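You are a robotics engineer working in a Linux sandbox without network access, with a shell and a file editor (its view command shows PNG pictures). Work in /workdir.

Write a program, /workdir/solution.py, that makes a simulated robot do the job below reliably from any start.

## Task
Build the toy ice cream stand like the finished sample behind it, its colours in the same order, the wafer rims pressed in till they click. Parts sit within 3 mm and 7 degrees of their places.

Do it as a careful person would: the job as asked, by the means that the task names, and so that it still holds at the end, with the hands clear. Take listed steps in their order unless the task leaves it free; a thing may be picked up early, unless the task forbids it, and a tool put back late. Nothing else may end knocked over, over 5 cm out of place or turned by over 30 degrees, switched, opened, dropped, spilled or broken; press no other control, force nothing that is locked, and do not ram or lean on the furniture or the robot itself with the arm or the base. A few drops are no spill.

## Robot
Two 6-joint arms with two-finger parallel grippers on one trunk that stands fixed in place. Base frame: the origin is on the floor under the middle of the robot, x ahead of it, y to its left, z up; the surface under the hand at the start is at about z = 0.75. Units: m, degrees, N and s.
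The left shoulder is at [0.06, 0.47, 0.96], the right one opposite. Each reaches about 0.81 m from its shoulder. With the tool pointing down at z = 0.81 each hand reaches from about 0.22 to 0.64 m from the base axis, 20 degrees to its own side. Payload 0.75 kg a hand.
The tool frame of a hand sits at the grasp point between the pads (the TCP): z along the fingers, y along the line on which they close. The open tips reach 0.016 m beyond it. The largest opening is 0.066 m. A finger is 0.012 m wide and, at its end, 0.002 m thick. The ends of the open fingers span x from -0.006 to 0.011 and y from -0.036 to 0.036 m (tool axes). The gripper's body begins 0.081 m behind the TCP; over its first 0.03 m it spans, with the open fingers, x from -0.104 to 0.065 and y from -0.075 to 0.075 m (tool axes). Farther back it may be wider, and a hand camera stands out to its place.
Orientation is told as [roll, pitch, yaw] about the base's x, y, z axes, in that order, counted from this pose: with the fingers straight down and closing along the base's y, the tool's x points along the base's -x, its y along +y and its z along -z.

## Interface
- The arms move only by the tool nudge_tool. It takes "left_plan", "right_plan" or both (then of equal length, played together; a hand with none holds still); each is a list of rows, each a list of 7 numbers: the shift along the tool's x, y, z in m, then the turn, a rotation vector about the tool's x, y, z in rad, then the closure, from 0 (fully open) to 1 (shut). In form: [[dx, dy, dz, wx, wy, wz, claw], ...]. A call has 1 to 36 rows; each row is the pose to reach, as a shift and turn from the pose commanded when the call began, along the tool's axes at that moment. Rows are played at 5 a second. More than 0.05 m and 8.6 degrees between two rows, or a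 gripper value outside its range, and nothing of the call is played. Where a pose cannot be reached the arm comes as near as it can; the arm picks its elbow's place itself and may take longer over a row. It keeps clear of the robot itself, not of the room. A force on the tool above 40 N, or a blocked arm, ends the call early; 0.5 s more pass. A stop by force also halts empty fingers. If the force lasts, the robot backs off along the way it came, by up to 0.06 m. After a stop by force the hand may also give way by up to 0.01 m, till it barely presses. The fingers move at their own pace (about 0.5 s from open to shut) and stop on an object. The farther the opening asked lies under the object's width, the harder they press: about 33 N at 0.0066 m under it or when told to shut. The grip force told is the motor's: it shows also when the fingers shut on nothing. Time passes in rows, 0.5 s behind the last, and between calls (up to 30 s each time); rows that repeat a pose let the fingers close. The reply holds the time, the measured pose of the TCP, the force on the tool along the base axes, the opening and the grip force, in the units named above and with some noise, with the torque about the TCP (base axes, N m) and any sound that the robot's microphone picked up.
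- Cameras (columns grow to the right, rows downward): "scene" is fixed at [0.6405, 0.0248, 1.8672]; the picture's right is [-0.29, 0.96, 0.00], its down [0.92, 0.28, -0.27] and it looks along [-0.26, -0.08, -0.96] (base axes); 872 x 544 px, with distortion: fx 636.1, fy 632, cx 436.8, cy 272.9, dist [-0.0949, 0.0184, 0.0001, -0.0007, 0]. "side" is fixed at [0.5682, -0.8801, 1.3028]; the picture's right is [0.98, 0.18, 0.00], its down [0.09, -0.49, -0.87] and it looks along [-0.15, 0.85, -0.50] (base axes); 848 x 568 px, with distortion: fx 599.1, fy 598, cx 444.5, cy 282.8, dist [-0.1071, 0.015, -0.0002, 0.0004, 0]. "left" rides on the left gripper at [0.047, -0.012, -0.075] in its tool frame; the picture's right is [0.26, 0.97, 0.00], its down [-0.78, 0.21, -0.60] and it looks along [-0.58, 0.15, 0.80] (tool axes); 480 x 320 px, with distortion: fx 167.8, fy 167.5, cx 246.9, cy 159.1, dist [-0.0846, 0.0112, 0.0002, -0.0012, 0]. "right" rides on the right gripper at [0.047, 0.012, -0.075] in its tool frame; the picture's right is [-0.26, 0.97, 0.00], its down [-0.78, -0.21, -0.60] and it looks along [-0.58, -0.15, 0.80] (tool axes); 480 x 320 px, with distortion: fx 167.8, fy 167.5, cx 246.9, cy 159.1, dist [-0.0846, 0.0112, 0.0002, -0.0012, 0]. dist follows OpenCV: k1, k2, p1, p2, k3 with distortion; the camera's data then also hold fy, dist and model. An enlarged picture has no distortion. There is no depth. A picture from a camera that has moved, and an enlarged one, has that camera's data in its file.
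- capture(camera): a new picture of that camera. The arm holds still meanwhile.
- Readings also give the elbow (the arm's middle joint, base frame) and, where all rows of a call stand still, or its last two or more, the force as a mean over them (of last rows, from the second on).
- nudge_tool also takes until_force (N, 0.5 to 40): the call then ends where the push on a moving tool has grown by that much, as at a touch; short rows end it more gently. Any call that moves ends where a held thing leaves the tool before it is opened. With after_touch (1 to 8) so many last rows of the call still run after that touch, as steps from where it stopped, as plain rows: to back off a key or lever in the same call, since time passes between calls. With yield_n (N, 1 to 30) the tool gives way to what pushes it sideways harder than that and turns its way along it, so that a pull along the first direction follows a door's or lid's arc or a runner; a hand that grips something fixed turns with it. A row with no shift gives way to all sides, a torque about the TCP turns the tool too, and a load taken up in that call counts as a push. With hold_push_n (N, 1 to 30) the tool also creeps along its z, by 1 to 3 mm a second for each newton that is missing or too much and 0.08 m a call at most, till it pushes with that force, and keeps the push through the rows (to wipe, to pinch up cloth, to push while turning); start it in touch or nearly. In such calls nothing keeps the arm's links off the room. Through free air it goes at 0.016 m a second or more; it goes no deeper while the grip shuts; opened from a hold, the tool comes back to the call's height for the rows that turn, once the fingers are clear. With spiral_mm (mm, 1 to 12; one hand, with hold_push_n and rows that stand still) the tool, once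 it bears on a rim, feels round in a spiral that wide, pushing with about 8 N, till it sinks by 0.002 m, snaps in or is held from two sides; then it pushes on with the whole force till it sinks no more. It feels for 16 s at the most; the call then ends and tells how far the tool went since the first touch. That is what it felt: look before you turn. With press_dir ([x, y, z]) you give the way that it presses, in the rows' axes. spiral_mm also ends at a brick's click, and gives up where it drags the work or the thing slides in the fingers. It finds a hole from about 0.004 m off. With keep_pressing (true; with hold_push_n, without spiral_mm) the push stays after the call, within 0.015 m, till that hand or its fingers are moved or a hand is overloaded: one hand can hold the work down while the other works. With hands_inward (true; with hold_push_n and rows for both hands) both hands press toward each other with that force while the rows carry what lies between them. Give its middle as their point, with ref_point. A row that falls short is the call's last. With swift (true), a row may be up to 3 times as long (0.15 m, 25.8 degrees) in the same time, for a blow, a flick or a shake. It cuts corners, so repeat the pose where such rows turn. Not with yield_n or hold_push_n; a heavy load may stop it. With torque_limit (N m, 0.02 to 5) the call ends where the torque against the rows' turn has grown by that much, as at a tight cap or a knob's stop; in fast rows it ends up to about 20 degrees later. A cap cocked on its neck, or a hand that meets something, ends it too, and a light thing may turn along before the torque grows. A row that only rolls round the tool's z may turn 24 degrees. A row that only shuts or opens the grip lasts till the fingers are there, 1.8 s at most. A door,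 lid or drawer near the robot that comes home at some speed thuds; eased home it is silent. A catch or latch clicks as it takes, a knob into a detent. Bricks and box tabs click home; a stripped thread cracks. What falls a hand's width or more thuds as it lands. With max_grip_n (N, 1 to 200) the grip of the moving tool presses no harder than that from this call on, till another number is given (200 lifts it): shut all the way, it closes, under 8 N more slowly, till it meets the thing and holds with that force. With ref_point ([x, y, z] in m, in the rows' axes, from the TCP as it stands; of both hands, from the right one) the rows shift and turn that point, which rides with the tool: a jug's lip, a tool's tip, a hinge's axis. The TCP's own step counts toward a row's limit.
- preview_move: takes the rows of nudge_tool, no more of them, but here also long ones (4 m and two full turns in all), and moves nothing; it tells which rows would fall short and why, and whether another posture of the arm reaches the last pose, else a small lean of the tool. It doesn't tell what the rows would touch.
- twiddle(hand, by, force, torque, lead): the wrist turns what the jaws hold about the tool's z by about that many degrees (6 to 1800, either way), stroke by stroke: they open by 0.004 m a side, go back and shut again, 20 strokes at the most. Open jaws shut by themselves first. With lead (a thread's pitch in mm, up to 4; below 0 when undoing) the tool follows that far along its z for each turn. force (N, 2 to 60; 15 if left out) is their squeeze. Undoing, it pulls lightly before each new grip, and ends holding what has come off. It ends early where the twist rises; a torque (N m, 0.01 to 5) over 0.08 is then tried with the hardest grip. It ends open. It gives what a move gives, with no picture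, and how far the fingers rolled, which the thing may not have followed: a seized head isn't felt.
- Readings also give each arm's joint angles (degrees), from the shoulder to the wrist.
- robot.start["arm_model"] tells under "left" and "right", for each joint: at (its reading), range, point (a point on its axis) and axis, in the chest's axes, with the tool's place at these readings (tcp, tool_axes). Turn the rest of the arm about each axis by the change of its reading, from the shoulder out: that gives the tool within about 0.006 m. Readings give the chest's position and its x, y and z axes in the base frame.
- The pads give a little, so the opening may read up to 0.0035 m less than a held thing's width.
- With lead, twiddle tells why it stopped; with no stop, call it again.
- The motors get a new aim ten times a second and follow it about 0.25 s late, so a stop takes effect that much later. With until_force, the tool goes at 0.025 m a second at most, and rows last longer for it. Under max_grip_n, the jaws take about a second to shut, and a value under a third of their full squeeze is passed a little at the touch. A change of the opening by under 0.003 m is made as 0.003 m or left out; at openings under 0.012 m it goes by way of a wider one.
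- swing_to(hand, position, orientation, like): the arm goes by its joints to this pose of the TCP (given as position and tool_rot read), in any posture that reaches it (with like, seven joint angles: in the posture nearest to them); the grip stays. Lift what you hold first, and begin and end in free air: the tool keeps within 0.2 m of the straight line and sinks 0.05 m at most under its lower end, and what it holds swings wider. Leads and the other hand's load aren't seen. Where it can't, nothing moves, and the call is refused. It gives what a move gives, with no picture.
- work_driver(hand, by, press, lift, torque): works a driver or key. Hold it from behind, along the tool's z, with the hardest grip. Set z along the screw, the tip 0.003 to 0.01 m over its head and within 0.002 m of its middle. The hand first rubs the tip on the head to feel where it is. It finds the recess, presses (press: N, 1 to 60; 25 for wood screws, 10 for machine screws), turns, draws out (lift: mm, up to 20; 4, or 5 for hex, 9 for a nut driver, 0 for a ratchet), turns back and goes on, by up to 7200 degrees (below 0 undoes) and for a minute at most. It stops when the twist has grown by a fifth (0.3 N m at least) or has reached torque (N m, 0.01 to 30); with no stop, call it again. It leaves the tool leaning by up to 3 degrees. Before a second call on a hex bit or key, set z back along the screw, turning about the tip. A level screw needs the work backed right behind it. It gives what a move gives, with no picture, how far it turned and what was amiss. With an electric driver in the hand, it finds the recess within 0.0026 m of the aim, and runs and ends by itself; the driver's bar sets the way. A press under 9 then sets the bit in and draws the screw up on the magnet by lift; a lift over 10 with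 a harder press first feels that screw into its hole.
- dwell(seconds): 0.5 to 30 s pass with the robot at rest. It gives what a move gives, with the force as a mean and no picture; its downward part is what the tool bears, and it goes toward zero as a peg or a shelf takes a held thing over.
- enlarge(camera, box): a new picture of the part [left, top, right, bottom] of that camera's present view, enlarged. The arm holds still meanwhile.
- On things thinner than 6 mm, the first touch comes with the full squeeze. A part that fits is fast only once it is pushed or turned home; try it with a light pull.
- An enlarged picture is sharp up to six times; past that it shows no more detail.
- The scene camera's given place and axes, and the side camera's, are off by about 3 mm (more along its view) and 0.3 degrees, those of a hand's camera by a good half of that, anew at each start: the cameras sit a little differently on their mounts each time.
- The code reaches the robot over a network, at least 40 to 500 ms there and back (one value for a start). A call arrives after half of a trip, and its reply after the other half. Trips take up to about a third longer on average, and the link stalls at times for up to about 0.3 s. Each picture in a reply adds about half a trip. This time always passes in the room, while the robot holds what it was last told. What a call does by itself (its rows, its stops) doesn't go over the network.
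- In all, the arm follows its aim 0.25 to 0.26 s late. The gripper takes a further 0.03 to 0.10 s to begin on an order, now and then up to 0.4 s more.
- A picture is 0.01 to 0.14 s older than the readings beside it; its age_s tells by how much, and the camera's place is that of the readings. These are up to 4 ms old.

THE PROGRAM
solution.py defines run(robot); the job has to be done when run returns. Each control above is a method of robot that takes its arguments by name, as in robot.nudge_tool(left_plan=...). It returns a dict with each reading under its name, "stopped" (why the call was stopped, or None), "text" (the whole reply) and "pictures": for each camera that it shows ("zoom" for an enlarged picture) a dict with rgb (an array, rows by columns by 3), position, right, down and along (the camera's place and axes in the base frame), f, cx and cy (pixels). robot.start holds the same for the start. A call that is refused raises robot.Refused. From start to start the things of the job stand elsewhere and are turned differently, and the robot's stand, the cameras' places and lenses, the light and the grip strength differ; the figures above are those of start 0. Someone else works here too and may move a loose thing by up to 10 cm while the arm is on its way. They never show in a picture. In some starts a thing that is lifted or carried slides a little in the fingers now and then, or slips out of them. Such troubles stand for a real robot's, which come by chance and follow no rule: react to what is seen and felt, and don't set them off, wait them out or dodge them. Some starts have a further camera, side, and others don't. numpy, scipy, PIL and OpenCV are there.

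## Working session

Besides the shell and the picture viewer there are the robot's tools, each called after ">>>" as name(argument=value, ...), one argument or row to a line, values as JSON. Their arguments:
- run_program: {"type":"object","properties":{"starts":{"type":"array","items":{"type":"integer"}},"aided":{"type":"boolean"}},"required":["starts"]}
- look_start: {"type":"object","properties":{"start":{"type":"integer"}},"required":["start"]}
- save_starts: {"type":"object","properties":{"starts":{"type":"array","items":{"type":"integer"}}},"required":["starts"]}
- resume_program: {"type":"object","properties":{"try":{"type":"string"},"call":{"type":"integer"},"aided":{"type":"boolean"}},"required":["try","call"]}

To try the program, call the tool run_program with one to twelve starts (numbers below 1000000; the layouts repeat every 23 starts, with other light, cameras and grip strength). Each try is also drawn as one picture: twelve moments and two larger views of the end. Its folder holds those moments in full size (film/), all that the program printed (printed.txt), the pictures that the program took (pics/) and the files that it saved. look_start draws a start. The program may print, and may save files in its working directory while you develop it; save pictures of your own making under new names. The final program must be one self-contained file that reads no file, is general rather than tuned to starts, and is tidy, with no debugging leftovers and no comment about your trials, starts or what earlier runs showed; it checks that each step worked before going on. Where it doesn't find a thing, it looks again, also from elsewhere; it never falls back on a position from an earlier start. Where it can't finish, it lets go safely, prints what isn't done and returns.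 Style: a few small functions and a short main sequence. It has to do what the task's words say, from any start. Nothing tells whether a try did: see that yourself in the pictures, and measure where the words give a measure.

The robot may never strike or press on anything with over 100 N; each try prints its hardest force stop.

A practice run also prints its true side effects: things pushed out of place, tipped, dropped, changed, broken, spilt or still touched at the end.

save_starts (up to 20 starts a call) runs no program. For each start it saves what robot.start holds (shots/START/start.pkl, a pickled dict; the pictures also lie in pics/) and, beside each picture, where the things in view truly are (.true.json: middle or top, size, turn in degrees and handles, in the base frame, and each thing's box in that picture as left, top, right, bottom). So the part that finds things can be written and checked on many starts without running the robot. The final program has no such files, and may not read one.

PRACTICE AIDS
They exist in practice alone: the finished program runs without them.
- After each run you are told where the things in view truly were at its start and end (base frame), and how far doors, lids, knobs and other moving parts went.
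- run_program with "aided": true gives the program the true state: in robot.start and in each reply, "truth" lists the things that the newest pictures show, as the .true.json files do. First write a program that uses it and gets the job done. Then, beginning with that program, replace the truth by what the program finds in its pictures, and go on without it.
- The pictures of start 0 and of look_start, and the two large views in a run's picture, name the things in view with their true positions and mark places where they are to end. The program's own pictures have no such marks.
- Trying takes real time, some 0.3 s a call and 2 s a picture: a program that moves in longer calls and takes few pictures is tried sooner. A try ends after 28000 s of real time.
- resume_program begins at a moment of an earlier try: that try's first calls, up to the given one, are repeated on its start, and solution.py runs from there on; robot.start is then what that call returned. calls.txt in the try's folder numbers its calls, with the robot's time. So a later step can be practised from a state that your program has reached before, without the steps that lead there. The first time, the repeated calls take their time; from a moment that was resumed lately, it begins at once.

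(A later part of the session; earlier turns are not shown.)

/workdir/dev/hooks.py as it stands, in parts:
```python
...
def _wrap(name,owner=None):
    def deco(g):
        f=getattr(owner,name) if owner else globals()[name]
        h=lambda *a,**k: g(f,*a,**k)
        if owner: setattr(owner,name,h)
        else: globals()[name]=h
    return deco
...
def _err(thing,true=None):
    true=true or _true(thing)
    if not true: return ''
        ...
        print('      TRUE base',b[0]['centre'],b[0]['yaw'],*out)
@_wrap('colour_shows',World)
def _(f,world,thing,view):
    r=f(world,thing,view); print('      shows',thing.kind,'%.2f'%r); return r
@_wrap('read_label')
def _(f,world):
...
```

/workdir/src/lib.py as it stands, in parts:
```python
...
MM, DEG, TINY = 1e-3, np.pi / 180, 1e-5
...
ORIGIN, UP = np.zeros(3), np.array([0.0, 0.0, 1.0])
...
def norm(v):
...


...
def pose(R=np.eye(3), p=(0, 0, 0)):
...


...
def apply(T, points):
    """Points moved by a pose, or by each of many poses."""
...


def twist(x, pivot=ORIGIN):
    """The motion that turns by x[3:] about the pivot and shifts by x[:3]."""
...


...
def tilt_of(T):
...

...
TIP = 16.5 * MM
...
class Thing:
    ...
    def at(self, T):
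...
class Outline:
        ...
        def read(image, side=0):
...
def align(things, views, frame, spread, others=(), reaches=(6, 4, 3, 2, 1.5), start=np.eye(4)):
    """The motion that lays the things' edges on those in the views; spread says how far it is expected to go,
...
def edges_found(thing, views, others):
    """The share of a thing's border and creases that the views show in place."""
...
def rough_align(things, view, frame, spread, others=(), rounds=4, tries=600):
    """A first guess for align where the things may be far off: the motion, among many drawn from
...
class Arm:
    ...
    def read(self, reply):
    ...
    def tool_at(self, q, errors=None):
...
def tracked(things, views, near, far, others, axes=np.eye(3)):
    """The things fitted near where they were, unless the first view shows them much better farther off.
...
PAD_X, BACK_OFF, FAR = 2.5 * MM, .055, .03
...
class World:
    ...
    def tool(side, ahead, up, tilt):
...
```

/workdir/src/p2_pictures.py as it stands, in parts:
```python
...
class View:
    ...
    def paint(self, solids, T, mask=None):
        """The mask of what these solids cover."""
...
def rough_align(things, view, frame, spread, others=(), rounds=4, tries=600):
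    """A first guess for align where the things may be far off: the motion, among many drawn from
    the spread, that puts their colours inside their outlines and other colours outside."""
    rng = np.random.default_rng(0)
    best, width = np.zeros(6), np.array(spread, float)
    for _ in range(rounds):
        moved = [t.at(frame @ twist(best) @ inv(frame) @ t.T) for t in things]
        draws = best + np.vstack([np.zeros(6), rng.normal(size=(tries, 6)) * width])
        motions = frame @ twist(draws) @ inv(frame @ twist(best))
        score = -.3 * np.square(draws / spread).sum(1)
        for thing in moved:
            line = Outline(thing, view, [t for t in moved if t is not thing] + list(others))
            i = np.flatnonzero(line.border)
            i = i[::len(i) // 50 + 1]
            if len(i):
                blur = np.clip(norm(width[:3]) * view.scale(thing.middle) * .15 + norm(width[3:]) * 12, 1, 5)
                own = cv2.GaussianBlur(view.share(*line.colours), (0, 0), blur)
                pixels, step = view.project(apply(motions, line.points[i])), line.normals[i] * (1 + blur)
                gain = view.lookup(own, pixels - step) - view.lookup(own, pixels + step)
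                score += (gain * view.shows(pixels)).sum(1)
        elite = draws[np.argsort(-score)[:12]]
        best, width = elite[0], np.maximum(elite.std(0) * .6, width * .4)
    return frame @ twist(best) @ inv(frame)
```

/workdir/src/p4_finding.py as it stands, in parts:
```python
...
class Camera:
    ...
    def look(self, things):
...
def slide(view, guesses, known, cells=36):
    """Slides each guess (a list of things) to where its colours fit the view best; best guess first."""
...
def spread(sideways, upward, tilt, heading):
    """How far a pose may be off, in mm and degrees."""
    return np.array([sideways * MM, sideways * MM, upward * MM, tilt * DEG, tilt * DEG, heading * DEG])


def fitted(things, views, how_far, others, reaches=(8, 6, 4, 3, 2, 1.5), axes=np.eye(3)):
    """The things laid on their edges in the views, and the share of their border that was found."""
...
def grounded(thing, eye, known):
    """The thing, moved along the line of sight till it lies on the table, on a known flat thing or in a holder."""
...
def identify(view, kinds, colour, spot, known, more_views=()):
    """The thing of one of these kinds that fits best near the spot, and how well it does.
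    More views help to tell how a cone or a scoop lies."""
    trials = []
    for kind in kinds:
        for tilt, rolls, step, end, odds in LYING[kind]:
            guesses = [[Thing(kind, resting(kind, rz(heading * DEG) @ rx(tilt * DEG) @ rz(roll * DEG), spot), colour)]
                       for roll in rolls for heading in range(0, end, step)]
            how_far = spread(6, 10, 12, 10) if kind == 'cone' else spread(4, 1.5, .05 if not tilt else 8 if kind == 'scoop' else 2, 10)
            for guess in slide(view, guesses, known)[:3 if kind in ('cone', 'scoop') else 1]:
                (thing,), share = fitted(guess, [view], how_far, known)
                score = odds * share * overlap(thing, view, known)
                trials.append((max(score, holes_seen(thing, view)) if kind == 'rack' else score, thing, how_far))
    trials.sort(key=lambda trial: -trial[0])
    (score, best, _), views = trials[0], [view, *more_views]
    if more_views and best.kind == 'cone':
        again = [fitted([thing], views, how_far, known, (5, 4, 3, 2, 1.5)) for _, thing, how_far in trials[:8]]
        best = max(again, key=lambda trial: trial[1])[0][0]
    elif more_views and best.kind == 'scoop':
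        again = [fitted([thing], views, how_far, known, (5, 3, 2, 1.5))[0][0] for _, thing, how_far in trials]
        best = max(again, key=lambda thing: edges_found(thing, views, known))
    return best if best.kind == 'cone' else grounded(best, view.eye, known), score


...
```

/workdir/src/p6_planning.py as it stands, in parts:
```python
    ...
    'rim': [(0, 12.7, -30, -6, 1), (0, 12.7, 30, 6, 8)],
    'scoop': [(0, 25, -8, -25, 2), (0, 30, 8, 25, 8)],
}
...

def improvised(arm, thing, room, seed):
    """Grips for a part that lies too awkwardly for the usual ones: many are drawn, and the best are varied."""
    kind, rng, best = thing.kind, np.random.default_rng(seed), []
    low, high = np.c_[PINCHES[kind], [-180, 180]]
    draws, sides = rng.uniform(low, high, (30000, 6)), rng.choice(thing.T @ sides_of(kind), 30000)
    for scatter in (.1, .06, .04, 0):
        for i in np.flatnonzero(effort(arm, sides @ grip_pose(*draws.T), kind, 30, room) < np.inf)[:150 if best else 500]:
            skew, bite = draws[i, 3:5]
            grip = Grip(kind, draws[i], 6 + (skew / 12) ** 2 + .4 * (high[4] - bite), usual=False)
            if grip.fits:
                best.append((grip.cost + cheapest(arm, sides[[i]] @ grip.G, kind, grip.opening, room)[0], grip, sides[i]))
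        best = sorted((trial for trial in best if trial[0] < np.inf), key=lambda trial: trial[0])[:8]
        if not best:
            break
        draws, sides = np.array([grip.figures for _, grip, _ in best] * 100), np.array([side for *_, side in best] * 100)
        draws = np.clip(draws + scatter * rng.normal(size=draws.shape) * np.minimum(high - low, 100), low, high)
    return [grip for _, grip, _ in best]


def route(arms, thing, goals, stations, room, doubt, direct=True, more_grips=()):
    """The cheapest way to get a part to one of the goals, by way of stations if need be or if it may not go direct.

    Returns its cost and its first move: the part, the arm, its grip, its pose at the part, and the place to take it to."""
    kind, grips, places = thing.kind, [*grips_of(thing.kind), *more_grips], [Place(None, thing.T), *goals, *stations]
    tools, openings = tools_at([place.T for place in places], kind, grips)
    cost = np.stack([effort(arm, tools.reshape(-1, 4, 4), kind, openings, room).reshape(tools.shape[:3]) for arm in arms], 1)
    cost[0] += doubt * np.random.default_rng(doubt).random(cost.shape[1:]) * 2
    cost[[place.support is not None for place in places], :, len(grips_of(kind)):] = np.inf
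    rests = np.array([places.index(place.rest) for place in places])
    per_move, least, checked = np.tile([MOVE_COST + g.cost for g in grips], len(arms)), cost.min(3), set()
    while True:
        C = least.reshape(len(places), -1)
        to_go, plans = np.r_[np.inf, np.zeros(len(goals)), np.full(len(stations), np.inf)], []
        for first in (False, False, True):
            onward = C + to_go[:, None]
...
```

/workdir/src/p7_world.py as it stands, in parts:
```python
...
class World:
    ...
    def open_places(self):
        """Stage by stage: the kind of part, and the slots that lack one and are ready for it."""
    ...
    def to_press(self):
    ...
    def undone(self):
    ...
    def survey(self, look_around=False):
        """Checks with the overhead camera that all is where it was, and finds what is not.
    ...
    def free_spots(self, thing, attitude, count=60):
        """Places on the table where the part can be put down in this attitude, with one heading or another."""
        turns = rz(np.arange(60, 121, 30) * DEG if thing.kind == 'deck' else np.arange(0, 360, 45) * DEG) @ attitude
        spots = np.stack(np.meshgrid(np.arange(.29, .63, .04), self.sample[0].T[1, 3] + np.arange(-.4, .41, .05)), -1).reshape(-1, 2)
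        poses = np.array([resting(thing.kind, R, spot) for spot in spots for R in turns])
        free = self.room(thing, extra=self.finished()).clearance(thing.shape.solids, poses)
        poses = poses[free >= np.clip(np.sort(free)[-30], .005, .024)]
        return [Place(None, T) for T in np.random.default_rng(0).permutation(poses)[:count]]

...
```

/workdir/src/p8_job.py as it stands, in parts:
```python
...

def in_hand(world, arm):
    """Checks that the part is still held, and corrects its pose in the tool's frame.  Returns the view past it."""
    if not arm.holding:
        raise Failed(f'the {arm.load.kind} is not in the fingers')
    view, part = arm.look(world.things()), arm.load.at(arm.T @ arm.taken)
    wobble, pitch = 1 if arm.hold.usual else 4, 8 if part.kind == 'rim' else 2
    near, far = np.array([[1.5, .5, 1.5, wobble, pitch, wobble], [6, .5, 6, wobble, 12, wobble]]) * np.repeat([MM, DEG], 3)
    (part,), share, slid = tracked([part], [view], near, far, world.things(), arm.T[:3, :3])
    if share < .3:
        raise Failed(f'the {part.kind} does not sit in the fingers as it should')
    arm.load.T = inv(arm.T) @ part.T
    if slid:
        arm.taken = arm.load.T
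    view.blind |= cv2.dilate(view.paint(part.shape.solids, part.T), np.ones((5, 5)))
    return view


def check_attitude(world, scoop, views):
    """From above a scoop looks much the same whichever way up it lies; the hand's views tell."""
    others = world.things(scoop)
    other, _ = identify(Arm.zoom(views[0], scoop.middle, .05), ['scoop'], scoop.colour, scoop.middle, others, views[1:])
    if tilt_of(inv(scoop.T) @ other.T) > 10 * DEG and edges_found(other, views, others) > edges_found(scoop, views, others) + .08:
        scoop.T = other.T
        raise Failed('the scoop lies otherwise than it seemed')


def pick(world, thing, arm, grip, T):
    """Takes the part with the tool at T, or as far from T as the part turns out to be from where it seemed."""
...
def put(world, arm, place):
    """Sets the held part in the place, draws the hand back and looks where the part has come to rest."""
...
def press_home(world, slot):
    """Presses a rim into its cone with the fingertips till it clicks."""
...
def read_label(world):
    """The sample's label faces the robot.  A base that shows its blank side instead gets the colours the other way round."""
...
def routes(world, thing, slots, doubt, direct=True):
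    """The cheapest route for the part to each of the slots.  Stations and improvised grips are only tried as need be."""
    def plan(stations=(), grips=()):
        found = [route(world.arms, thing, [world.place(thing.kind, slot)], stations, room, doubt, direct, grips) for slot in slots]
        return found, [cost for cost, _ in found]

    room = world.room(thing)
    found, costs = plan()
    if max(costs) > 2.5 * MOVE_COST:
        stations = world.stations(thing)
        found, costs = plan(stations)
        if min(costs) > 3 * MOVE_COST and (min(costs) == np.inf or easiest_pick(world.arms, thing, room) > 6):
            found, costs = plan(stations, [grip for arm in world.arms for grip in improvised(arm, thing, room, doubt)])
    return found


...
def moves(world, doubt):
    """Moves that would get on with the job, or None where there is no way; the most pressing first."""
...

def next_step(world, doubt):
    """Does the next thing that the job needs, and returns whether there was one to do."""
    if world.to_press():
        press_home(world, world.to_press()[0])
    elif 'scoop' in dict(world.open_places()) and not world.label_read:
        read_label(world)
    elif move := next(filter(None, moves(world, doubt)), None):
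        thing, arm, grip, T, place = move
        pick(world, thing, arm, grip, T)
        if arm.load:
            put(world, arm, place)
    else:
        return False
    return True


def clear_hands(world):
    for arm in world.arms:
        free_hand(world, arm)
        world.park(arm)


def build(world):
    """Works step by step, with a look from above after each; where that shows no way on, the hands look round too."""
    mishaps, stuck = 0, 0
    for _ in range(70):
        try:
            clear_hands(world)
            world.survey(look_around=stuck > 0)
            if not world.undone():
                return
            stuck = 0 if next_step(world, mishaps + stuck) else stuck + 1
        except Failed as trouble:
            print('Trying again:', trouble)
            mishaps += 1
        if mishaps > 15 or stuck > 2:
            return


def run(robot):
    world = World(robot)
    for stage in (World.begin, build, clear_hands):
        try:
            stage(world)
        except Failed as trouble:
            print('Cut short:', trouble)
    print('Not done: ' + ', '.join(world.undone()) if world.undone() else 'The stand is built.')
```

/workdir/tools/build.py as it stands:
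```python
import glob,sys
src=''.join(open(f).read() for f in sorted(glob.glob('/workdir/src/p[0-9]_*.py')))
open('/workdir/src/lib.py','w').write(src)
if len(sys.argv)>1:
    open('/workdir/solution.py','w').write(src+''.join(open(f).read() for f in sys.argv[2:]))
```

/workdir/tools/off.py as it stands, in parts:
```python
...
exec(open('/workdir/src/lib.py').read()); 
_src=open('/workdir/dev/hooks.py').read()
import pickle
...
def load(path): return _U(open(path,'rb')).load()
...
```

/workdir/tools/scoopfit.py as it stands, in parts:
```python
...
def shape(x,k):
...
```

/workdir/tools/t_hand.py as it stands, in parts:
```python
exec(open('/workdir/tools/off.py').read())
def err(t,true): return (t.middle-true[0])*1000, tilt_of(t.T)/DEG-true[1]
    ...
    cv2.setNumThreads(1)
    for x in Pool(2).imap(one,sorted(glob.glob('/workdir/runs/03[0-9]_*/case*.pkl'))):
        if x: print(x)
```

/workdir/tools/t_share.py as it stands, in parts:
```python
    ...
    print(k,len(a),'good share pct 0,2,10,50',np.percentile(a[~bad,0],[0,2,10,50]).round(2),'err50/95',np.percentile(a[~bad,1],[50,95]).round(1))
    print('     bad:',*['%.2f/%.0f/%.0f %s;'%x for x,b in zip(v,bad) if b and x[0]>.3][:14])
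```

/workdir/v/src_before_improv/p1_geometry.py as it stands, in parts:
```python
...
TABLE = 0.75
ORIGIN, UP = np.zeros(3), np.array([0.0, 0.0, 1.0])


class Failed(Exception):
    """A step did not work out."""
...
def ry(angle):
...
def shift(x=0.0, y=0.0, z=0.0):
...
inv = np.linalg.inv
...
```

```bash
cd /workdir && python - <<'E'
import cv2,numpy as np
fs=['035_start12/d0081_refit_cone','035_start12/d0086_hand_cone','036_start10/d0080_hand_cone','034_start10/d0081_hand_cone','034_start5/d0251_hand_cone','031_start7/d0257_hand_cone']
im=[cv2.imread(f'runs/{f}.jpg')[100:500,230:730] for f in fs]
cv2.imwrite('v/a.png',np.vstack([np.hstack(im[:3]),np.hstack(im[3:])]))
E
grep -h -B6 -A3 "#86 in_hand" runs/035_start12/log.txt | cut -c1-170; grep -h -B5 -A3 "#80 in_hand" runs/036_start10/log.txt | cut -c1-170;  grep -h -B5 -A3 "#245 in_hand" runs/036_start9/log.txt | cut -c1-170
```

```text
   #74 survey new: [('scoop', [643.0, -4.0, 774.0], 117)] missing []
      TRUE base [0.527, 0.054, 0.758] -88.0
#74 t=178 cpu=72 PICK cone brown [558.6 206.9 761.1] tilt 72 left IMPROV [ 0.  68.2  6.5 -3.6  7.9 81.9] w 49.6 tool 24 q [ -19.8   58.9   50.9  -25.2   66.9 -151.8]
   #79 refit cone [ 0.1 -0.1  0.4][-0. -0.  0.] share 0.77   ERR[ 0.6 -0.  -0.5] -0.4 -
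   #81 refit cone [ 0.  -0.   0.1][-0.1 -0.  -0. ] share 0.90   ERR[ 0.6 -0.1 -0.4] -0.5 -
   #84 shut 43.2
   #86 in_hand gap 43.2/49.6 [-1.8  0.9  4.1][ 1.2 11.8 -0. ] share 0.47 FAR ERR[  0.1   2.3 -12.1] -14.5 - !!
#86 PUT None [473.3 324.6 750.8]
   #90 in_hand gap 43.2/49.6 [-0.5  0.   0.1][-0.6 -0.2  0.2] share 0.46  ERR[  1.1  -3.3 -11.4] -13.9 - !!
   #90 lower q [-25.8  11.2 123.1  32.4  38.5   4.6] tool 23
      TRUE base [0.507, -0.05, 0.758] -90.0
#64 t=131 cpu=69 PICK cone brown [632.   37.8 761.2] tilt 71 left IMPROV [   0.    53.6   -9.2   -6.4    2.4 -110.8] w 39.0 tool 46 q [-38.8  67.8  42.4  10.9  24.7   9.8
   #69 refit cone [ 0.1  0.  -0.2][-0.   0.1 -0.1] share 0.79   ERR[-0.3  0.  -1. ] -0.5 -
   #71 refit cone [-0. -0.  0.][-0.   0.1 -0. ] share 0.78   ERR[-0.3  0.  -0.9] -0.5 -
   #78 shut 34.6
   #80 in_hand gap 34.2/39.0 [-13.1   1.    6.6][  2.2 -16.6  -5.8] share 0.41 FAR ERR[14.  -8.6 -4.1] -15.1 - !!
#80 PUT None [353.3  66.  750.8]
   #85 in_hand gap 34.2/39.0 [0.5 0.5 1.9][ 3.1  1.6 -2.6] share 0.40  ERR[ -2.5 -10.6  -0.6] 6.4 - !!
   #85 lower q [-50.1  24.1 106.7 -39.2  27.8 109.7] tool 32
      TRUE base [0.513, -0.074, 0.758] -89.0 de(-1,0,73;-1,0) pi(-108,1,44;-1,0) pi(108,-1,44;-1,0) co(67,-0,61;-1,0) co(-69,0,61;-1,0)
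#233 t=495 cpu=95 PICK cone brown [298.1 195.  766.8] tilt 62 left usual [ 0 69  0  0 10 40] w 47.5 tool 22 q [-34.9  32.3 101.6 -20.5  64.6 143.6]
   #238 refit cone [ 0.2 -0.   0.4][-0.1  0.  -0.1] share 0.89   ERR[-0.3 -0.2 -0.1] 0.5 -
   #240 refit cone [-0.  -0.   0.1][ 0.   0.1 -0. ] share 0.79   ERR[-0.3 -0.2 -0. ] 0.6 -
   #243 shut 44.9
   #245 in_hand gap 44.9/47.5 [ 1.6 -0.4  1.9][-0.3 -1.3 -0.4] share 0.73  ERR[-3.4 -1.6  7.8] 17.4 - !!
#245 PUT base [514.8 -77.6 775.9]
   #249 in_hand gap 44.9/47.5 [-1.6  0.5  2.7][ 0.2 14.1  0.9] share 0.98 FAR ERR[-1.6 -0.2 -1.7] -2.9 -
   #249 refit deck [-0. -0.  0.][-0.  0.  0.] share 0.78   ERR[ 0.  -1.  -0.4] 0.0 0.5
```

View /workdir/v/a.png

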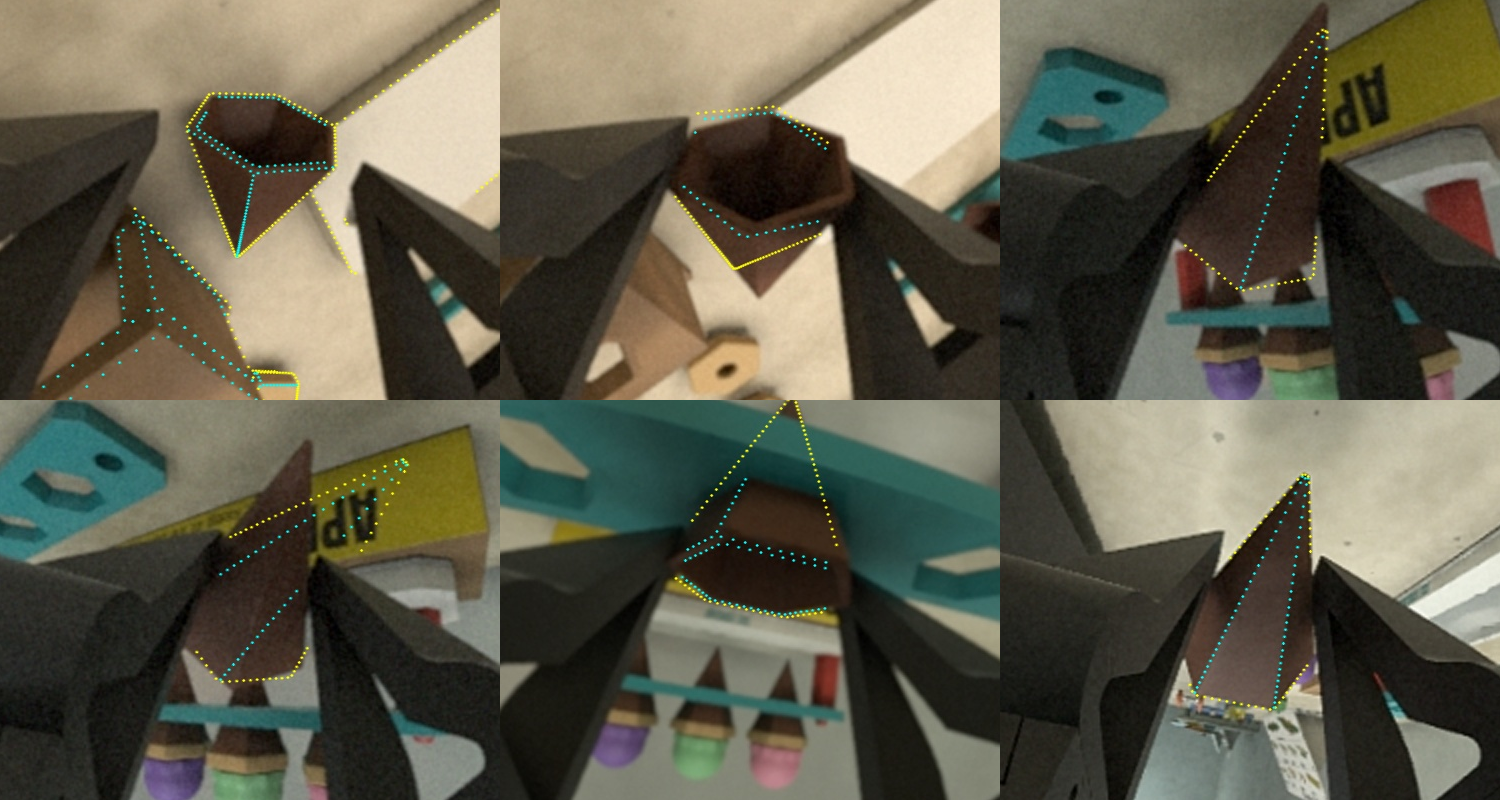

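```bash
cd /workdir && export OMP_NUM_THREADS=1 OPENBLAS_NUM_THREADS=1 && cat > /tmp/t.py <<'E'
exec(open('/workdir/tools/off.py').read())
import collections,time
n=0
for r in sorted(glob.glob('/workdir/runs/03[123456]_start*')):
    for f in sorted(glob.glob(r+'/case*.pkl')):
        if not f.endswith(('cone.pkl','rim.pkl','pillar.pkl','deck.pkl')): continue
        things,views,near,far,others,axes,true,what=load(f)
        if what!='hand' or true is None: continue
        (t,),share,_=tracked(things,views,near,far,others,axes); n+=1
        if share>.75: continue
        v=views[0]; tool=v.camera.tool_at(v.q); t0=time.time(); usual=near[3]<2*DEG
        pad=apply(tool,np.array([PAD_X,0,TIP-8*MM]))
        sw=twist(np.outer(np.arange(-90,91,15)*DEG,np.r_[ORIGIN,tool[:3,1]]),pad)
        E=lambda t:'%.0f/%.0f'%(norm(t.middle-true[0])*1000,abs(tilt_of(t.T)/DEG-true[1]))
        out=[]
        for wide,rough in (([4,.5,4,1,8,1] if usual else [6,3,6,10,10,10],0),([4,.5,4,1,8,1] if usual else [8,3,8,12,10,12],1)):
            wide=np.array(wide)*np.repeat([MM,DEG],3); c=[]
            for s in sw:
                p=things[0].at(s@things[0].T)
                if rough: p=p.at(rough_align([p],v,pose(axes,pad),wide,others,tries=300)@p.T)
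                m,sh=align([p],views,pose(axes,pad),wide,others,(8,6,4,3,2,1.5)); c.append(p.at(m@p.T))
            sc=[edges_found(x,views,others) for x in c]; i=int(np.argmax(sc)); out.append('| %d edges %.2f %s'%(i*15-90,sc[i],E(c[i])))
        print(f.split('/')[-2][:11],f.split('case')[1],'usual' if usual else 'IMPRO','share %.2f edges %.2f'%(share,edges_found(t,views,others)),E(t),*out,'%.1fs'%(time.time()-t0))
print(n)
E
time python /tmp/t.py
```

```text
031_start0 0089_pillar.pkl usual share 0.74 edges 0.75 1/1 | -15 edges 0.82 1/1 | -15 edges 0.81 1/0 0.9s
031_start7 0111_pillar.pkl usual share 0.74 edges 0.78 1/0 | 0 edges 0.76 1/0 | 0 edges 0.76 1/0 0.9s
031_start7 0114_pillar.pkl usual share 0.74 edges 0.78 1/1 | -15 edges 0.81 5/13 | -15 edges 0.78 5/13 0.9s
031_start7 0257_cone.pkl usual share 0.17 edges 0.11 6/5 | 15 edges 0.13 4/3 | -15 edges 0.11 7/8 0.9s
034_start10 0081_cone.pkl IMPRO share 0.21 edges 0.16 9/4 | -30 edges 0.51 9/17 | -15 edges 0.79 6/6 1.0s
034_start10 0127_pillar.pkl usual share 0.72 edges 0.67 1/0 | 0 edges 0.67 2/1 | 0 edges 0.66 2/1 0.9s
034_start3 0289_cone.pkl usual share 0.70 edges 0.64 1/1 | -15 edges 0.72 2/0 | 15 edges 0.72 2/0 1.0s
034_start3 0361_rim.pkl usual share 0.74 edges 0.71 3/8 | -15 edges 0.87 1/2 | 0 edges 0.88 1/0 1.0s
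034_start3 0371_rim.pkl usual share 0.68 edges 0.71 4/5 | 30 edges 0.87 2/6 | 30 edges 0.87 2/4 1.1s
034_start5 0119_pillar.pkl usual share 0.71 edges 0.62 1/0 | -15 edges 0.65 1/0 | -15 edges 0.66 1/1 1.0s
034_start5 0251_cone.pkl usual share 0.52 edges 0.44 1/0 | 0 edges 0.50 1/1 | 0 edges 0.51 1/1 1.0s
034_start5 0281_cone.pkl usual share 0.63 edges 0.57 1/0 | 15 edges 0.58 0/0 | 15 edges 0.67 4/0 1.0s
035_start12 0086_cone.pkl IMPRO share 0.47 edges 0.44 12/14 | -15 edges 0.82 3/0 | -30 edges 0.82 3/0 1.0s
035_start12 0090_cone.pkl IMPRO share 0.46 edges 0.41 12/14 | 0 edges 0.74 2/0 | -15 edges 0.73 2/0 1.0s
035_start12 0094_cone.pkl IMPRO share 0.49 edges 0.44 13/14 | -15 edges 0.76 2/1 | -30 edges 0.77 2/1 1.0s
035_start12 0251_cone.pkl IMPRO share 0.61 edges 0.49 3/0 | -15 edges 0.85 3/1 | 30 edges 0.86 3/2 1.0s
035_start12 0258_cone.pkl IMPRO share 0.66 edges 0.59 3/1 | 15 edges 0.79 2/1 | -15 edges 0.78 2/1 1.0s
035_start12 0289_cone.pkl usual share 0.68 edges 0.68 0/0 | 0 edges 0.61 1/1 | -30 edges 0.69 3/0 1.0s
035_start12 0322_cone.pkl usual share 0.70 edges 0.70 1/0 | 15 edges 0.66 1/0 | -15 edges 0.76 4/0 0.9s
035_start14 0292_cone.pkl usual share 0.74 edges 0.73 1/0 | 0 edges 0.74 1/0 | 0 edges 0.73 1/0 0.9s
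035_start15 0186_cone.pkl IMPRO share 0.67 edges 0.53 1/2 | 15 edges 0.49 10/4 | 0 edges 0.76 1/0 1.0s
035_start15 0188_cone.pkl IMPRO share 0.69 edges 0.59 1/1 | 0 edges 0.66 1/0 | 15 edges 0.86 0/0 1.0s
035_start15 0192_cone.pkl IMPRO share 0.71 edges 0.60 1/1 | 0 edges 0.84 0/0 | 30 edges 0.84 0/0 0.9s
035_start15 0278_cone.pkl usual share 0.57 edges 0.60 1/2 | -15 edges 0.62 8/11 | 0 edges 0.70 4/6 0.9s
035_start15 0282_cone.pkl usual share 0.68 edges 0.72 1/2 | 0 edges 0.73 7/4 | -15 edges 0.79 7/4 0.9s
035_start15 0286_cone.pkl usual share 0.68 edges 0.72 1/2 | 75 edges 0.72 28/54 | 15 edges 0.89 3/0 0.9s
035_start4 0338_cone.pkl usual share 0.72 edges 0.71 1/0 | 15 edges 0.74 1/1 | -15 edges 0.77 2/0 0.9s
035_start4 0370_cone.pkl usual share 0.72 edges 0.75 2/0 | 15 edges 0.70 1/0 | 30 edges 0.73 1/1 0.9s
036_start10 0080_cone.pkl IMPRO share 0.41 edges 0.36 17/15 | -30 edges 0.66 9/10 | 15 edges 0.66 4/3 0.9s
036_start10 0085_cone.pkl IMPRO share 0.40 edges 0.38 11/6 | -15 edges 0.81 1/0 | -30 edges 0.82 2/1 0.9s
036_start10 0088_cone.pkl IMPRO share 0.45 edges 0.40 13/7 | 15 edges 0.79 2/5 | 0 edges 0.80 1/3 0.9s
036_start10 0219_cone.pkl usual share 0.71 edges 0.57 1/1 | -30 edges 0.54 4/3 | 15 edges 0.57 3/0 0.9s
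036_start17 0243_cone.pkl usual share 0.75 edges 0.75 3/0 | 15 edges 0.72 2/1 | 0 edges 0.71 3/0 0.9s
036_start17 0304_cone.pkl usual share 0.56 edges 0.64 2/0 | -15 edges 0.70 2/0 | 15 edges 0.71 2/0 0.9s
036_start19 0120_pillar.pkl usual share 0.71 edges 0.75 1/0 | 0 edges 0.75 2/0 | -30 edges 0.72 2/0 0.8s
036_start19 0246_cone.pkl usual share 0.57 edges 0.59 1/1 | -15 edges 0.60 2/1 | 0 edges 0.61 1/1 0.9s
036_start19 0266_cone.pkl usual share 0.43 edges 0.33 36/76 | 60 edges 0.88 2/0 | 45 edges 0.88 2/0 0.9s
036_start19 0271_cone.pkl usual share 0.41 edges 0.31 36/77 | 15 edges 0.30 35/71 | 75 edges 0.85 1/0 1.0s
036_start19 0276_cone.pkl usual share 0.37 edges 0.28 34/71 | -15 edges 0.32 47/50 | 90 edges 0.90 1/0 0.9s
036_start19 0359_rim.pkl usual share 0.74 edges 0.66 1/2 | 0 edges 0.75 1/0 | -15 edges 0.88 1/2 1.0s
036_start9 0245_cone.pkl usual share 0.73 edges 0.74 9/17 | 30 edges 0.98 2/2 | 30 edges 0.98 1/0 0.8s
619
real	1m11.762s
user	1m10.184s
sys	0m0.868s
```

```bash
cd /workdir && python - <<'E'
import sys; sys.path.insert(0,'tools'); from sub import sub
sub('src/p8_job.py',
 (("def in_hand(world, arm):","def check_attitude"),'''def swung(arm, view, others):
    """The best fit for a held part that may have slid, or swung about the line between the pads."""
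    frame, trials = arm.T @ shift(PAD_X, 0, TIP - 8 * MM), []
    how_far = np.array([4, .5, 4, 1, 8, 1] if arm.hold.usual else [8, 3, 8, 12, 10, 12]) * MM_AND_DEG
    for swing in frame @ pose(ry(np.arange(-90, 91, 15) * DEG)) @ inv(frame):
        part = arm.load.at(swing @ arm.T @ arm.taken)
        part.T = rough_align([part], view, frame, how_far, others, tries=300) @ part.T
        trials.append(part.at(align([part], [view], frame, how_far, others, (8, 6, 4, 3, 2, 1.5))[0] @ part.T))
    return max(trials, key=lambda part: edges_found(part, [view], others))


def in_hand(world, arm):
    """Checks that the part is still held, and corrects its pose in the tool's frame.  Returns the view past it."""
    if not arm.holding:
        raise Failed(f'the {arm.load.kind} is not in the fingers')
    view, others, kind = arm.look(world.things()), world.things(), arm.load.kind
    wobble, pitch = 1 if arm.hold.usual else 4, 8 if kind == 'rim' else 2
    near, far = np.array([[1.5, .5, 1.5, wobble, pitch, wobble], [6, .5, 6, wobble, 12, wobble]]) * MM_AND_DEG
    (part,), share, slid = tracked([arm.load.at(arm.T @ arm.taken)], [view], near, far, others, arm.T[:3, :3])
    if share < .75 and kind != 'scoop':
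        other = swung(arm, view, others)
        if edges_found(other, [view], others) > edges_found(part, [view], others) + .12:
            part, share, slid = other, edges_found(other, [view], others), True
    if share < (.25 if kind == 'scoop' else .4):
        raise Failed(f'the {kind} does not sit in the fingers as it should')
    arm.load.T = inv(arm.T) @ part.T
    if slid:
        arm.taken = arm.load.T
    view.blind |= cv2.dilate(view.paint(part.shape.solids, part.T), np.ones((5, 5)))
    return view


'''),
 (("def next_step(world, doubt):","def clear_hands"),'''def next_step(world, doubt):
    """Does the next thing that the job needs."""
    if world.to_press():
        press_home(world, world.to_press()[0])
    elif 'scoop' in dict(world.open_places()) and not world.label_read:
        read_label(world)
    elif move := next(filter(None, moves(world, doubt)), None):
        thing, arm, grip, T, place = move
        pick(world, thing, arm, grip, T)
        if arm.load:
            put(world, arm, place)
    else:
        raise Failed('no part that is needed is found within reach')


'''),
 (("def build(world):","def run(robot)"),'''def build(world):
    """Works step by step, with a look from above after each.  After setbacks the hands look round too,
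    and there is more chance in the choice of a grip."""
    setbacks, doubt = 0, 0.0
    for _ in range(70):
        try:
            clear_hands(world)
            world.survey(look_around=setbacks in (2, 4, 6))
            if not world.undone():
                return
            next_step(world, doubt)
            setbacks, doubt = 0, doubt / 2
        except Failed as trouble:
            print('Trying again:', trouble)
            setbacks, doubt = setbacks + 1, doubt + 1
        if setbacks > 7:
            return


'''),
 ("improvised(arm, thing, room, doubt)","improvised(arm, thing, room)"),
)
sub('src/p1_geometry.py',("ORIGIN, UP = np.zeros(3), np.array([0.0, 0.0, 1.0])\n","ORIGIN, UP = np.zeros(3), np.array([0.0, 0.0, 1.0])\nMM_AND_DEG = np.repeat([MM, DEG], 3)\nCHANCE = np.random.default_rng(0)\n"))
sub('src/p6_planning.py',
 ("def improvised(arm, thing, room, seed):","def improvised(arm, thing, room):"),
 ("kind, rng, best = thing.kind, np.random.default_rng(seed), []","kind, best = thing.kind, []"),
 ("rng.uniform(low, high, (30000, 6)), rng.choice(","CHANCE.uniform(low, high, (30000, 6)), CHANCE.choice("),
 ("scatter * rng.normal","scatter * CHANCE.normal"),
 ("np.random.default_rng(doubt).random(cost.shape[1:])","CHANCE.random(cost.shape[1:])"),
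 ("'scoop': [(0, 25, -8, -25, 2), (0, 30, 8, 25, 8)]","'scoop': [(0, 25, -8, -45, 2), (0, 30, 8, 45, 8)]"),
)
sub('src/p7_world.py',("np.random.default_rng(0).permutation(poses)","CHANCE.permutation(poses)"))
sub('src/p2_pictures.py',("    rng = np.random.default_rng(0)\n",""),("rng.normal(size=(tries, 6))","CHANCE.normal(size=(tries, 6))"))
sub('src/p4_finding.py',
 ("    return np.array([sideways * MM, sideways * MM, upward * MM, tilt * DEG, tilt * DEG, heading * DEG])","    return np.array([sideways, sideways, upward, tilt, tilt, heading]) * MM_AND_DEG"),
 ('''            for guess in slide(view, guesses, known)[:3 if kind in ('cone', 'scoop') else 1]:
                (thing,), share = fitted(guess, [view], how_far, known)
''','''            guesses = [guess for guess, in slide(view, guesses, known)[:3 if kind in ('cone', 'scoop') else 1]]
            raised = [grounded(guess, view.eye, known) for guess in guesses]
            for guess in guesses + [high for high, low in zip(raised, guesses) if high.T[2, 3] > low.T[2, 3] + .02]:
                (thing,), share = fitted([guess], [view], how_far, known)
'''))
sub('dev/hooks.py',(("@_wrap('colour_shows',World)","@_wrap('read_label')"),'''@_wrap('shown_in_place',World)
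def _(f,world,body,view):
    r=f(world,body,view)
    if view is not world.view and r[0]<.7 and body[0].kind!='scoop': print('      shows',body[0].kind,'%.2f'%r[0])
    return r
@_wrap('swung')
def _(f,arm,view,others):
    r=f(arm,view,others); print('      swung edges %.2f vs %.2f'%(edges_found(r,[view],others),edges_found(SPY.tracked[0][0],[view],others)),_err(r)); return r
'''))
E
grep -n "rng\|default_rng" src/p*.py; python tools/build.py x dev/hooks.py
```

```text
src/p1_geometry.py:21:CHANCE = np.random.default_rng(0)
```

>>> run_program(
  starts=[19,21,22,12],
  aided=true,
)

```text
start 19: the program ran to its end; ended at 1530 s after 756 calls; force stops 0; side effects: none; picture: runs/037_start19/film.png
truly, at the start (base frame, m): stand base middle [0.533, -0.01, 0.758], turned -93.0 degrees; cone deck middle [0.373, -0.014, 0.755], turned -78.0 degrees; stand pillar middle [0.43, -0.249, 0.79], turned -102.0 degrees; stand pillar middle [0.335, -0.187, 0.79], turned -90.0 degrees; wafer cone middle [0.637, 0.331, 0.762], turned -29.0 degrees; ice cream scoop middle [0.419, -0.366, 0.776], turned 59.0 degrees; wafer cone middle [0.366, 0.204, 0.762], turned 114.0 degrees; ice cream scoop middle [0.417, -0.452, 0.776], turned -128.0 degrees; wafer cone middle [0.598, -0.106, 0.762], turned -17.0 degrees; ice cream scoop middle [0.613, -0.198, 0.776], turned 177.0 degrees; wafer rim middle [0.384, 0.348, 0.758], turned 6.0 degrees; wafer rim middle [0.376, 0.254, 0.758], turned -76.0 degrees; wafer rim middle [0.39, 0.169, 0.758], turned -61.0 degrees; wooden cone stand middle [0.576, 0.253, 0.783], turned -63.0 degrees; peg board middle [0.537, -0.35, 0.759], turned -90.0 degrees
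truly, at the end (base frame, m): stand base middle [0.531, -0.01, 0.758], turned -93.0 degrees; cone deck middle [0.532, -0.01, 0.823], turned -93.0 degrees; stand pillar middle [0.526, -0.118, 0.794], turned -93.0 degrees; stand pillar middle [0.536, 0.098, 0.794], turned 27.0 degrees; wafer cone middle [0.532, -0.01, 0.811], turned 147.0 degrees; ice cream scoop middle [0.536, 0.058, 0.867], turned -179.0 degrees; wafer cone middle [0.535, 0.058, 0.811], turned -153.0 degrees; ice cream scoop middle [0.533, -0.01, 0.867], turned 16.0 degrees; wafer cone middle [0.529, -0.078, 0.811], turned 87.0 degrees; ice cream scoop middle [0.53, -0.077, 0.866], turned 129.0 degrees; wafer rim middle [0.529, -0.078, 0.846], turned 27.0 degrees; wafer rim middle [0.532, -0.01, 0.846], turned 147.0 degrees; wafer rim middle [0.535, 0.058, 0.846], turned 27.0 degrees; crocodile tail middle [0.324, -0.7, 0.77], turned -94.0 degrees; crocodile back middle [0.427, -0.69, 0.768], turned -88.0 degrees; end cap middle [0.458, 0.685, 0.76], turned -90.0 degrees
Trying again: no part that is needed is found within reach
Trying again: no part that is needed is found within reach
Trying again: no part that is needed is found within reach
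Trying again: no part that is needed is found within reach
Trying again: no part that is needed is found within reach
Trying again: no part that is needed is found within reach
Trying again: no part that is needed is found within reach
Not done: cone 3
END calls 756 clock 1492.3 cpu 254

start 21: the program ran to its end; ended at 954 s after 572 calls; force stops 0; side effects: none; picture: runs/037_start21/film.png
truly, at the start (base frame, m): stand base middle [0.484, -0.061, 0.758], turned -89.0 degrees; cone deck middle [0.371, -0.027, 0.755], turned -90.0 degrees; stand pillar middle [0.249, -0.11, 0.79], turned -13.0 degrees; stand pillar middle [0.341, -0.314, 0.79], turned -53.0 degrees; wafer cone middle [0.556, 0.414, 0.762], turned 168.0 degrees; ice cream scoop middle [0.435, -0.464, 0.776], turned -41.0 degrees; wafer cone middle [0.257, -0.025, 0.762], turned 58.0 degrees; ice cream scoop middle [0.39, -0.226, 0.776], turned -93.0 degrees; wafer cone middle [0.398, -0.043, 0.772], turned 110.0 degrees; ice cream scoop middle [0.617, -0.088, 0.776], turned 92.0 degrees; wafer rim middle [0.436, 0.362, 0.758], turned -176.0 degrees; wafer rim middle [0.379, 0.205, 0.758], turned -90.0 degrees; wafer rim middle [0.296, 0.052, 0.758], turned -50.0 degrees; peg board middle [0.537, -0.35, 0.759], turned -90.0 degrees; wooden cone stand middle [0.537, 0.25, 0.783], turned -90.0 degrees
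truly, at the end (base frame, m): stand base middle [0.483, -0.06, 0.758], turned -88.0 degrees; cone deck middle [0.483, -0.06, 0.823], turned -88.0 degrees; stand pillar middle [0.48, 0.048, 0.794], turned 32.0 degrees; stand pillar middle [0.487, -0.167, 0.794], turned -88.0 degrees; wafer cone middle [0.481, 0.008, 0.811], turned -28.0 degrees; ice cream scoop middle [0.481, 0.008, 0.867], turned 58.0 degrees; wafer cone middle [0.485, -0.128, 0.811], turned -88.0 degrees; ice cream scoop middle [0.483, -0.06, 0.867], turned -50.0 degrees; wafer cone middle [0.483, -0.06, 0.811], turned -28.0 degrees; ice cream scoop middle [0.485, -0.128, 0.867], turned 7.0 degrees; wafer rim middle [0.48, 0.008, 0.846], turned -148.0 degrees; wafer rim middle [0.483, -0.06, 0.846], turned -28.0 degrees; wafer rim middle [0.485, -0.128, 0.846], turned -148.0 degrees; crocodile tail middle [0.324, -0.7, 0.77], turned -94.0 degrees; crocodile back middle [0.427, -0.69, 0.768], turned -88.0 degrees; end cap middle [0.458, 0.685, 0.76], turned -90.0 degrees
Trying again: the fingers did not get the deck
The stand is built.
END calls 572 clock 951.8 cpu 136

start 22: the program ran to its end; ended at 872 s after 498 calls; force stops 0; side effects: none; picture: runs/037_start22/film.png
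truly, at the start (base frame, m): stand base middle [0.442, 0.029, 0.758], turned -92.0 degrees; cone deck middle [0.312, 0.042, 0.755], turned 101.0 degrees; stand pillar middle [0.396, -0.204, 0.79], turned 72.0 degrees; stand pillar middle [0.529, -0.036, 0.79], turned -16.0 degrees; wafer cone middle [0.32, 0.436, 0.762], turned 52.0 degrees; ice cream scoop middle [0.288, -0.141, 0.776], turned 8.0 degrees; wafer cone middle [0.452, 0.186, 0.762], turned -118.0 degrees; ice cream scoop middle [0.576, 0.13, 0.776], turned -113.0 degrees; wafer cone middle [0.43, 0.498, 0.762], turned -132.0 degrees; ice cream scoop middle [0.292, -0.29, 0.776], turned 88.0 degrees; wafer rim middle [0.445, 0.444, 0.758], turned -100.0 degrees; wafer rim middle [0.336, 0.325, 0.758], turned -113.0 degrees; wafer rim middle [0.416, 0.307, 0.758], turned -81.0 degrees; peg board middle [0.537, -0.25, 0.759], turned -90.0 degrees; wooden cone stand middle [0.537, 0.35, 0.783], turned -90.0 degrees
truly, at the end (base frame, m): stand base middle [0.441, 0.029, 0.758], turned -92.0 degrees; cone deck middle [0.442, 0.03, 0.823], turned 88.0 degrees; stand pillar middle [0.438, -0.078, 0.794], turned 88.0 degrees; stand pillar middle [0.445, 0.137, 0.794], turned -32.0 degrees; wafer cone middle [0.444, 0.098, 0.811], turned 148.0 degrees; ice cream scoop middle [0.444, 0.098, 0.867], turned 117.0 degrees; wafer cone middle [0.442, 0.03, 0.811], turned 28.0 degrees; ice cream scoop middle [0.442, 0.029, 0.867], turned -131.0 degrees; wafer cone middle [0.44, -0.038, 0.811], turned -32.0 degrees; ice cream scoop middle [0.44, -0.038, 0.866], turned -115.0 degrees; wafer rim middle [0.444, 0.098, 0.846], turned -151.0 degrees; wafer rim middle [0.44, -0.038, 0.846], turned 28.0 degrees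; wafer rim middle [0.442, 0.03, 0.846], turned -152.0 degrees; crocodile tail middle [0.324, -0.6, 0.77], turned -94.0 degrees; crocodile back middle [0.427, -0.59, 0.768], turned -88.0 degrees; wheel axle middle [0.307, -0.79, 0.772], turned -86.0 degrees
The stand is built.
END calls 498 clock 870.0 cpu 120

start 12: the program ran to its end; ended at 1348 s after 639 calls; force stops 0; side effects: none; picture: runs/037_start12/film.png
truly, at the start (base frame, m): stand base middle [0.527, 0.054, 0.758], turned -88.0 degrees; cone deck middle [0.382, 0.045, 0.755], turned 90.0 degrees; stand pillar middle [0.445, -0.112, 0.79], turned -61.0 degrees; stand pillar middle [0.294, 0.018, 0.79], turned -27.0 degrees; wafer cone middle [0.558, 0.209, 0.762], turned 87.0 degrees; ice cream scoop middle [0.316, -0.18, 0.776], turned -166.0 degrees; wafer cone middle [0.589, 0.499, 0.762], turned 109.0 degrees; ice cream scoop middle [0.636, 0.094, 0.776], turned 168.0 degrees; wafer cone middle [0.381, 0.016, 0.772], turned -176.0 degrees; ice cream scoop middle [0.418, -0.259, 0.776], turned 3.0 degrees; wafer rim middle [0.337, 0.431, 0.758], turned -75.0 degrees; wafer rim middle [0.342, 0.291, 0.758], turned -108.0 degrees; wafer rim middle [0.429, 0.272, 0.758], turned -88.0 degrees; wooden cone stand middle [0.545, 0.355, 0.783], turned -88.0 degrees; peg board middle [0.537, -0.25, 0.759], turned -90.0 degrees
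truly, at the end (base frame, m): stand base middle [0.526, 0.052, 0.758], turned -88.0 degrees; cone deck middle [0.526, 0.052, 0.823], turned 92.0 degrees; stand pillar middle [0.529, -0.056, 0.794], turned -148.0 degrees; stand pillar middle [0.522, 0.16, 0.794], turned 32.0 degrees; wafer cone middle [0.524, 0.12, 0.811], turned 92.0 degrees; ice cream scoop middle [0.316, -0.18, 0.776], turned -166.0 degrees; wafer cone middle [0.529, -0.016, 0.811], turned 32.0 degrees; ice cream scoop middle [0.292, 0.199, 0.776], turned 71.0 degrees; wafer cone middle [0.526, 0.052, 0.811], turned 92.0 degrees; ice cream scoop middle [0.418, -0.259, 0.776], turned 3.0 degrees; wafer rim middle [0.529, -0.016, 0.846], turned 32.0 degrees; wafer rim middle [0.342, 0.291, 0.758], turned -108.0 degrees; wafer rim middle [0.429, 0.272, 0.758], turned -88.0 degrees; crocodile tail middle [0.324, -0.6, 0.77], turned -94.0 degrees; crocodile back middle [0.427, -0.59, 0.768], turned -88.0 degrees; wheel axle middle [0.307, -0.79, 0.772], turned -86.0 degrees
Trying again: no part that is needed is found within reach
Trying again: no part that is needed is found within reach
Trying again: no part that is needed is found within reach
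Trying again: no part that is needed is found within reach
Trying again: no part that is needed is found within reach
Trying again: no part that is needed is found within reach
Trying again: no part that is needed is found within reach
Not done: cone 1, rim 1, rim 2, scoop 1, scoop 2, scoop 3, click of rim 1, click of rim 2
END calls 639 clock 1297.2 cpu 386
```

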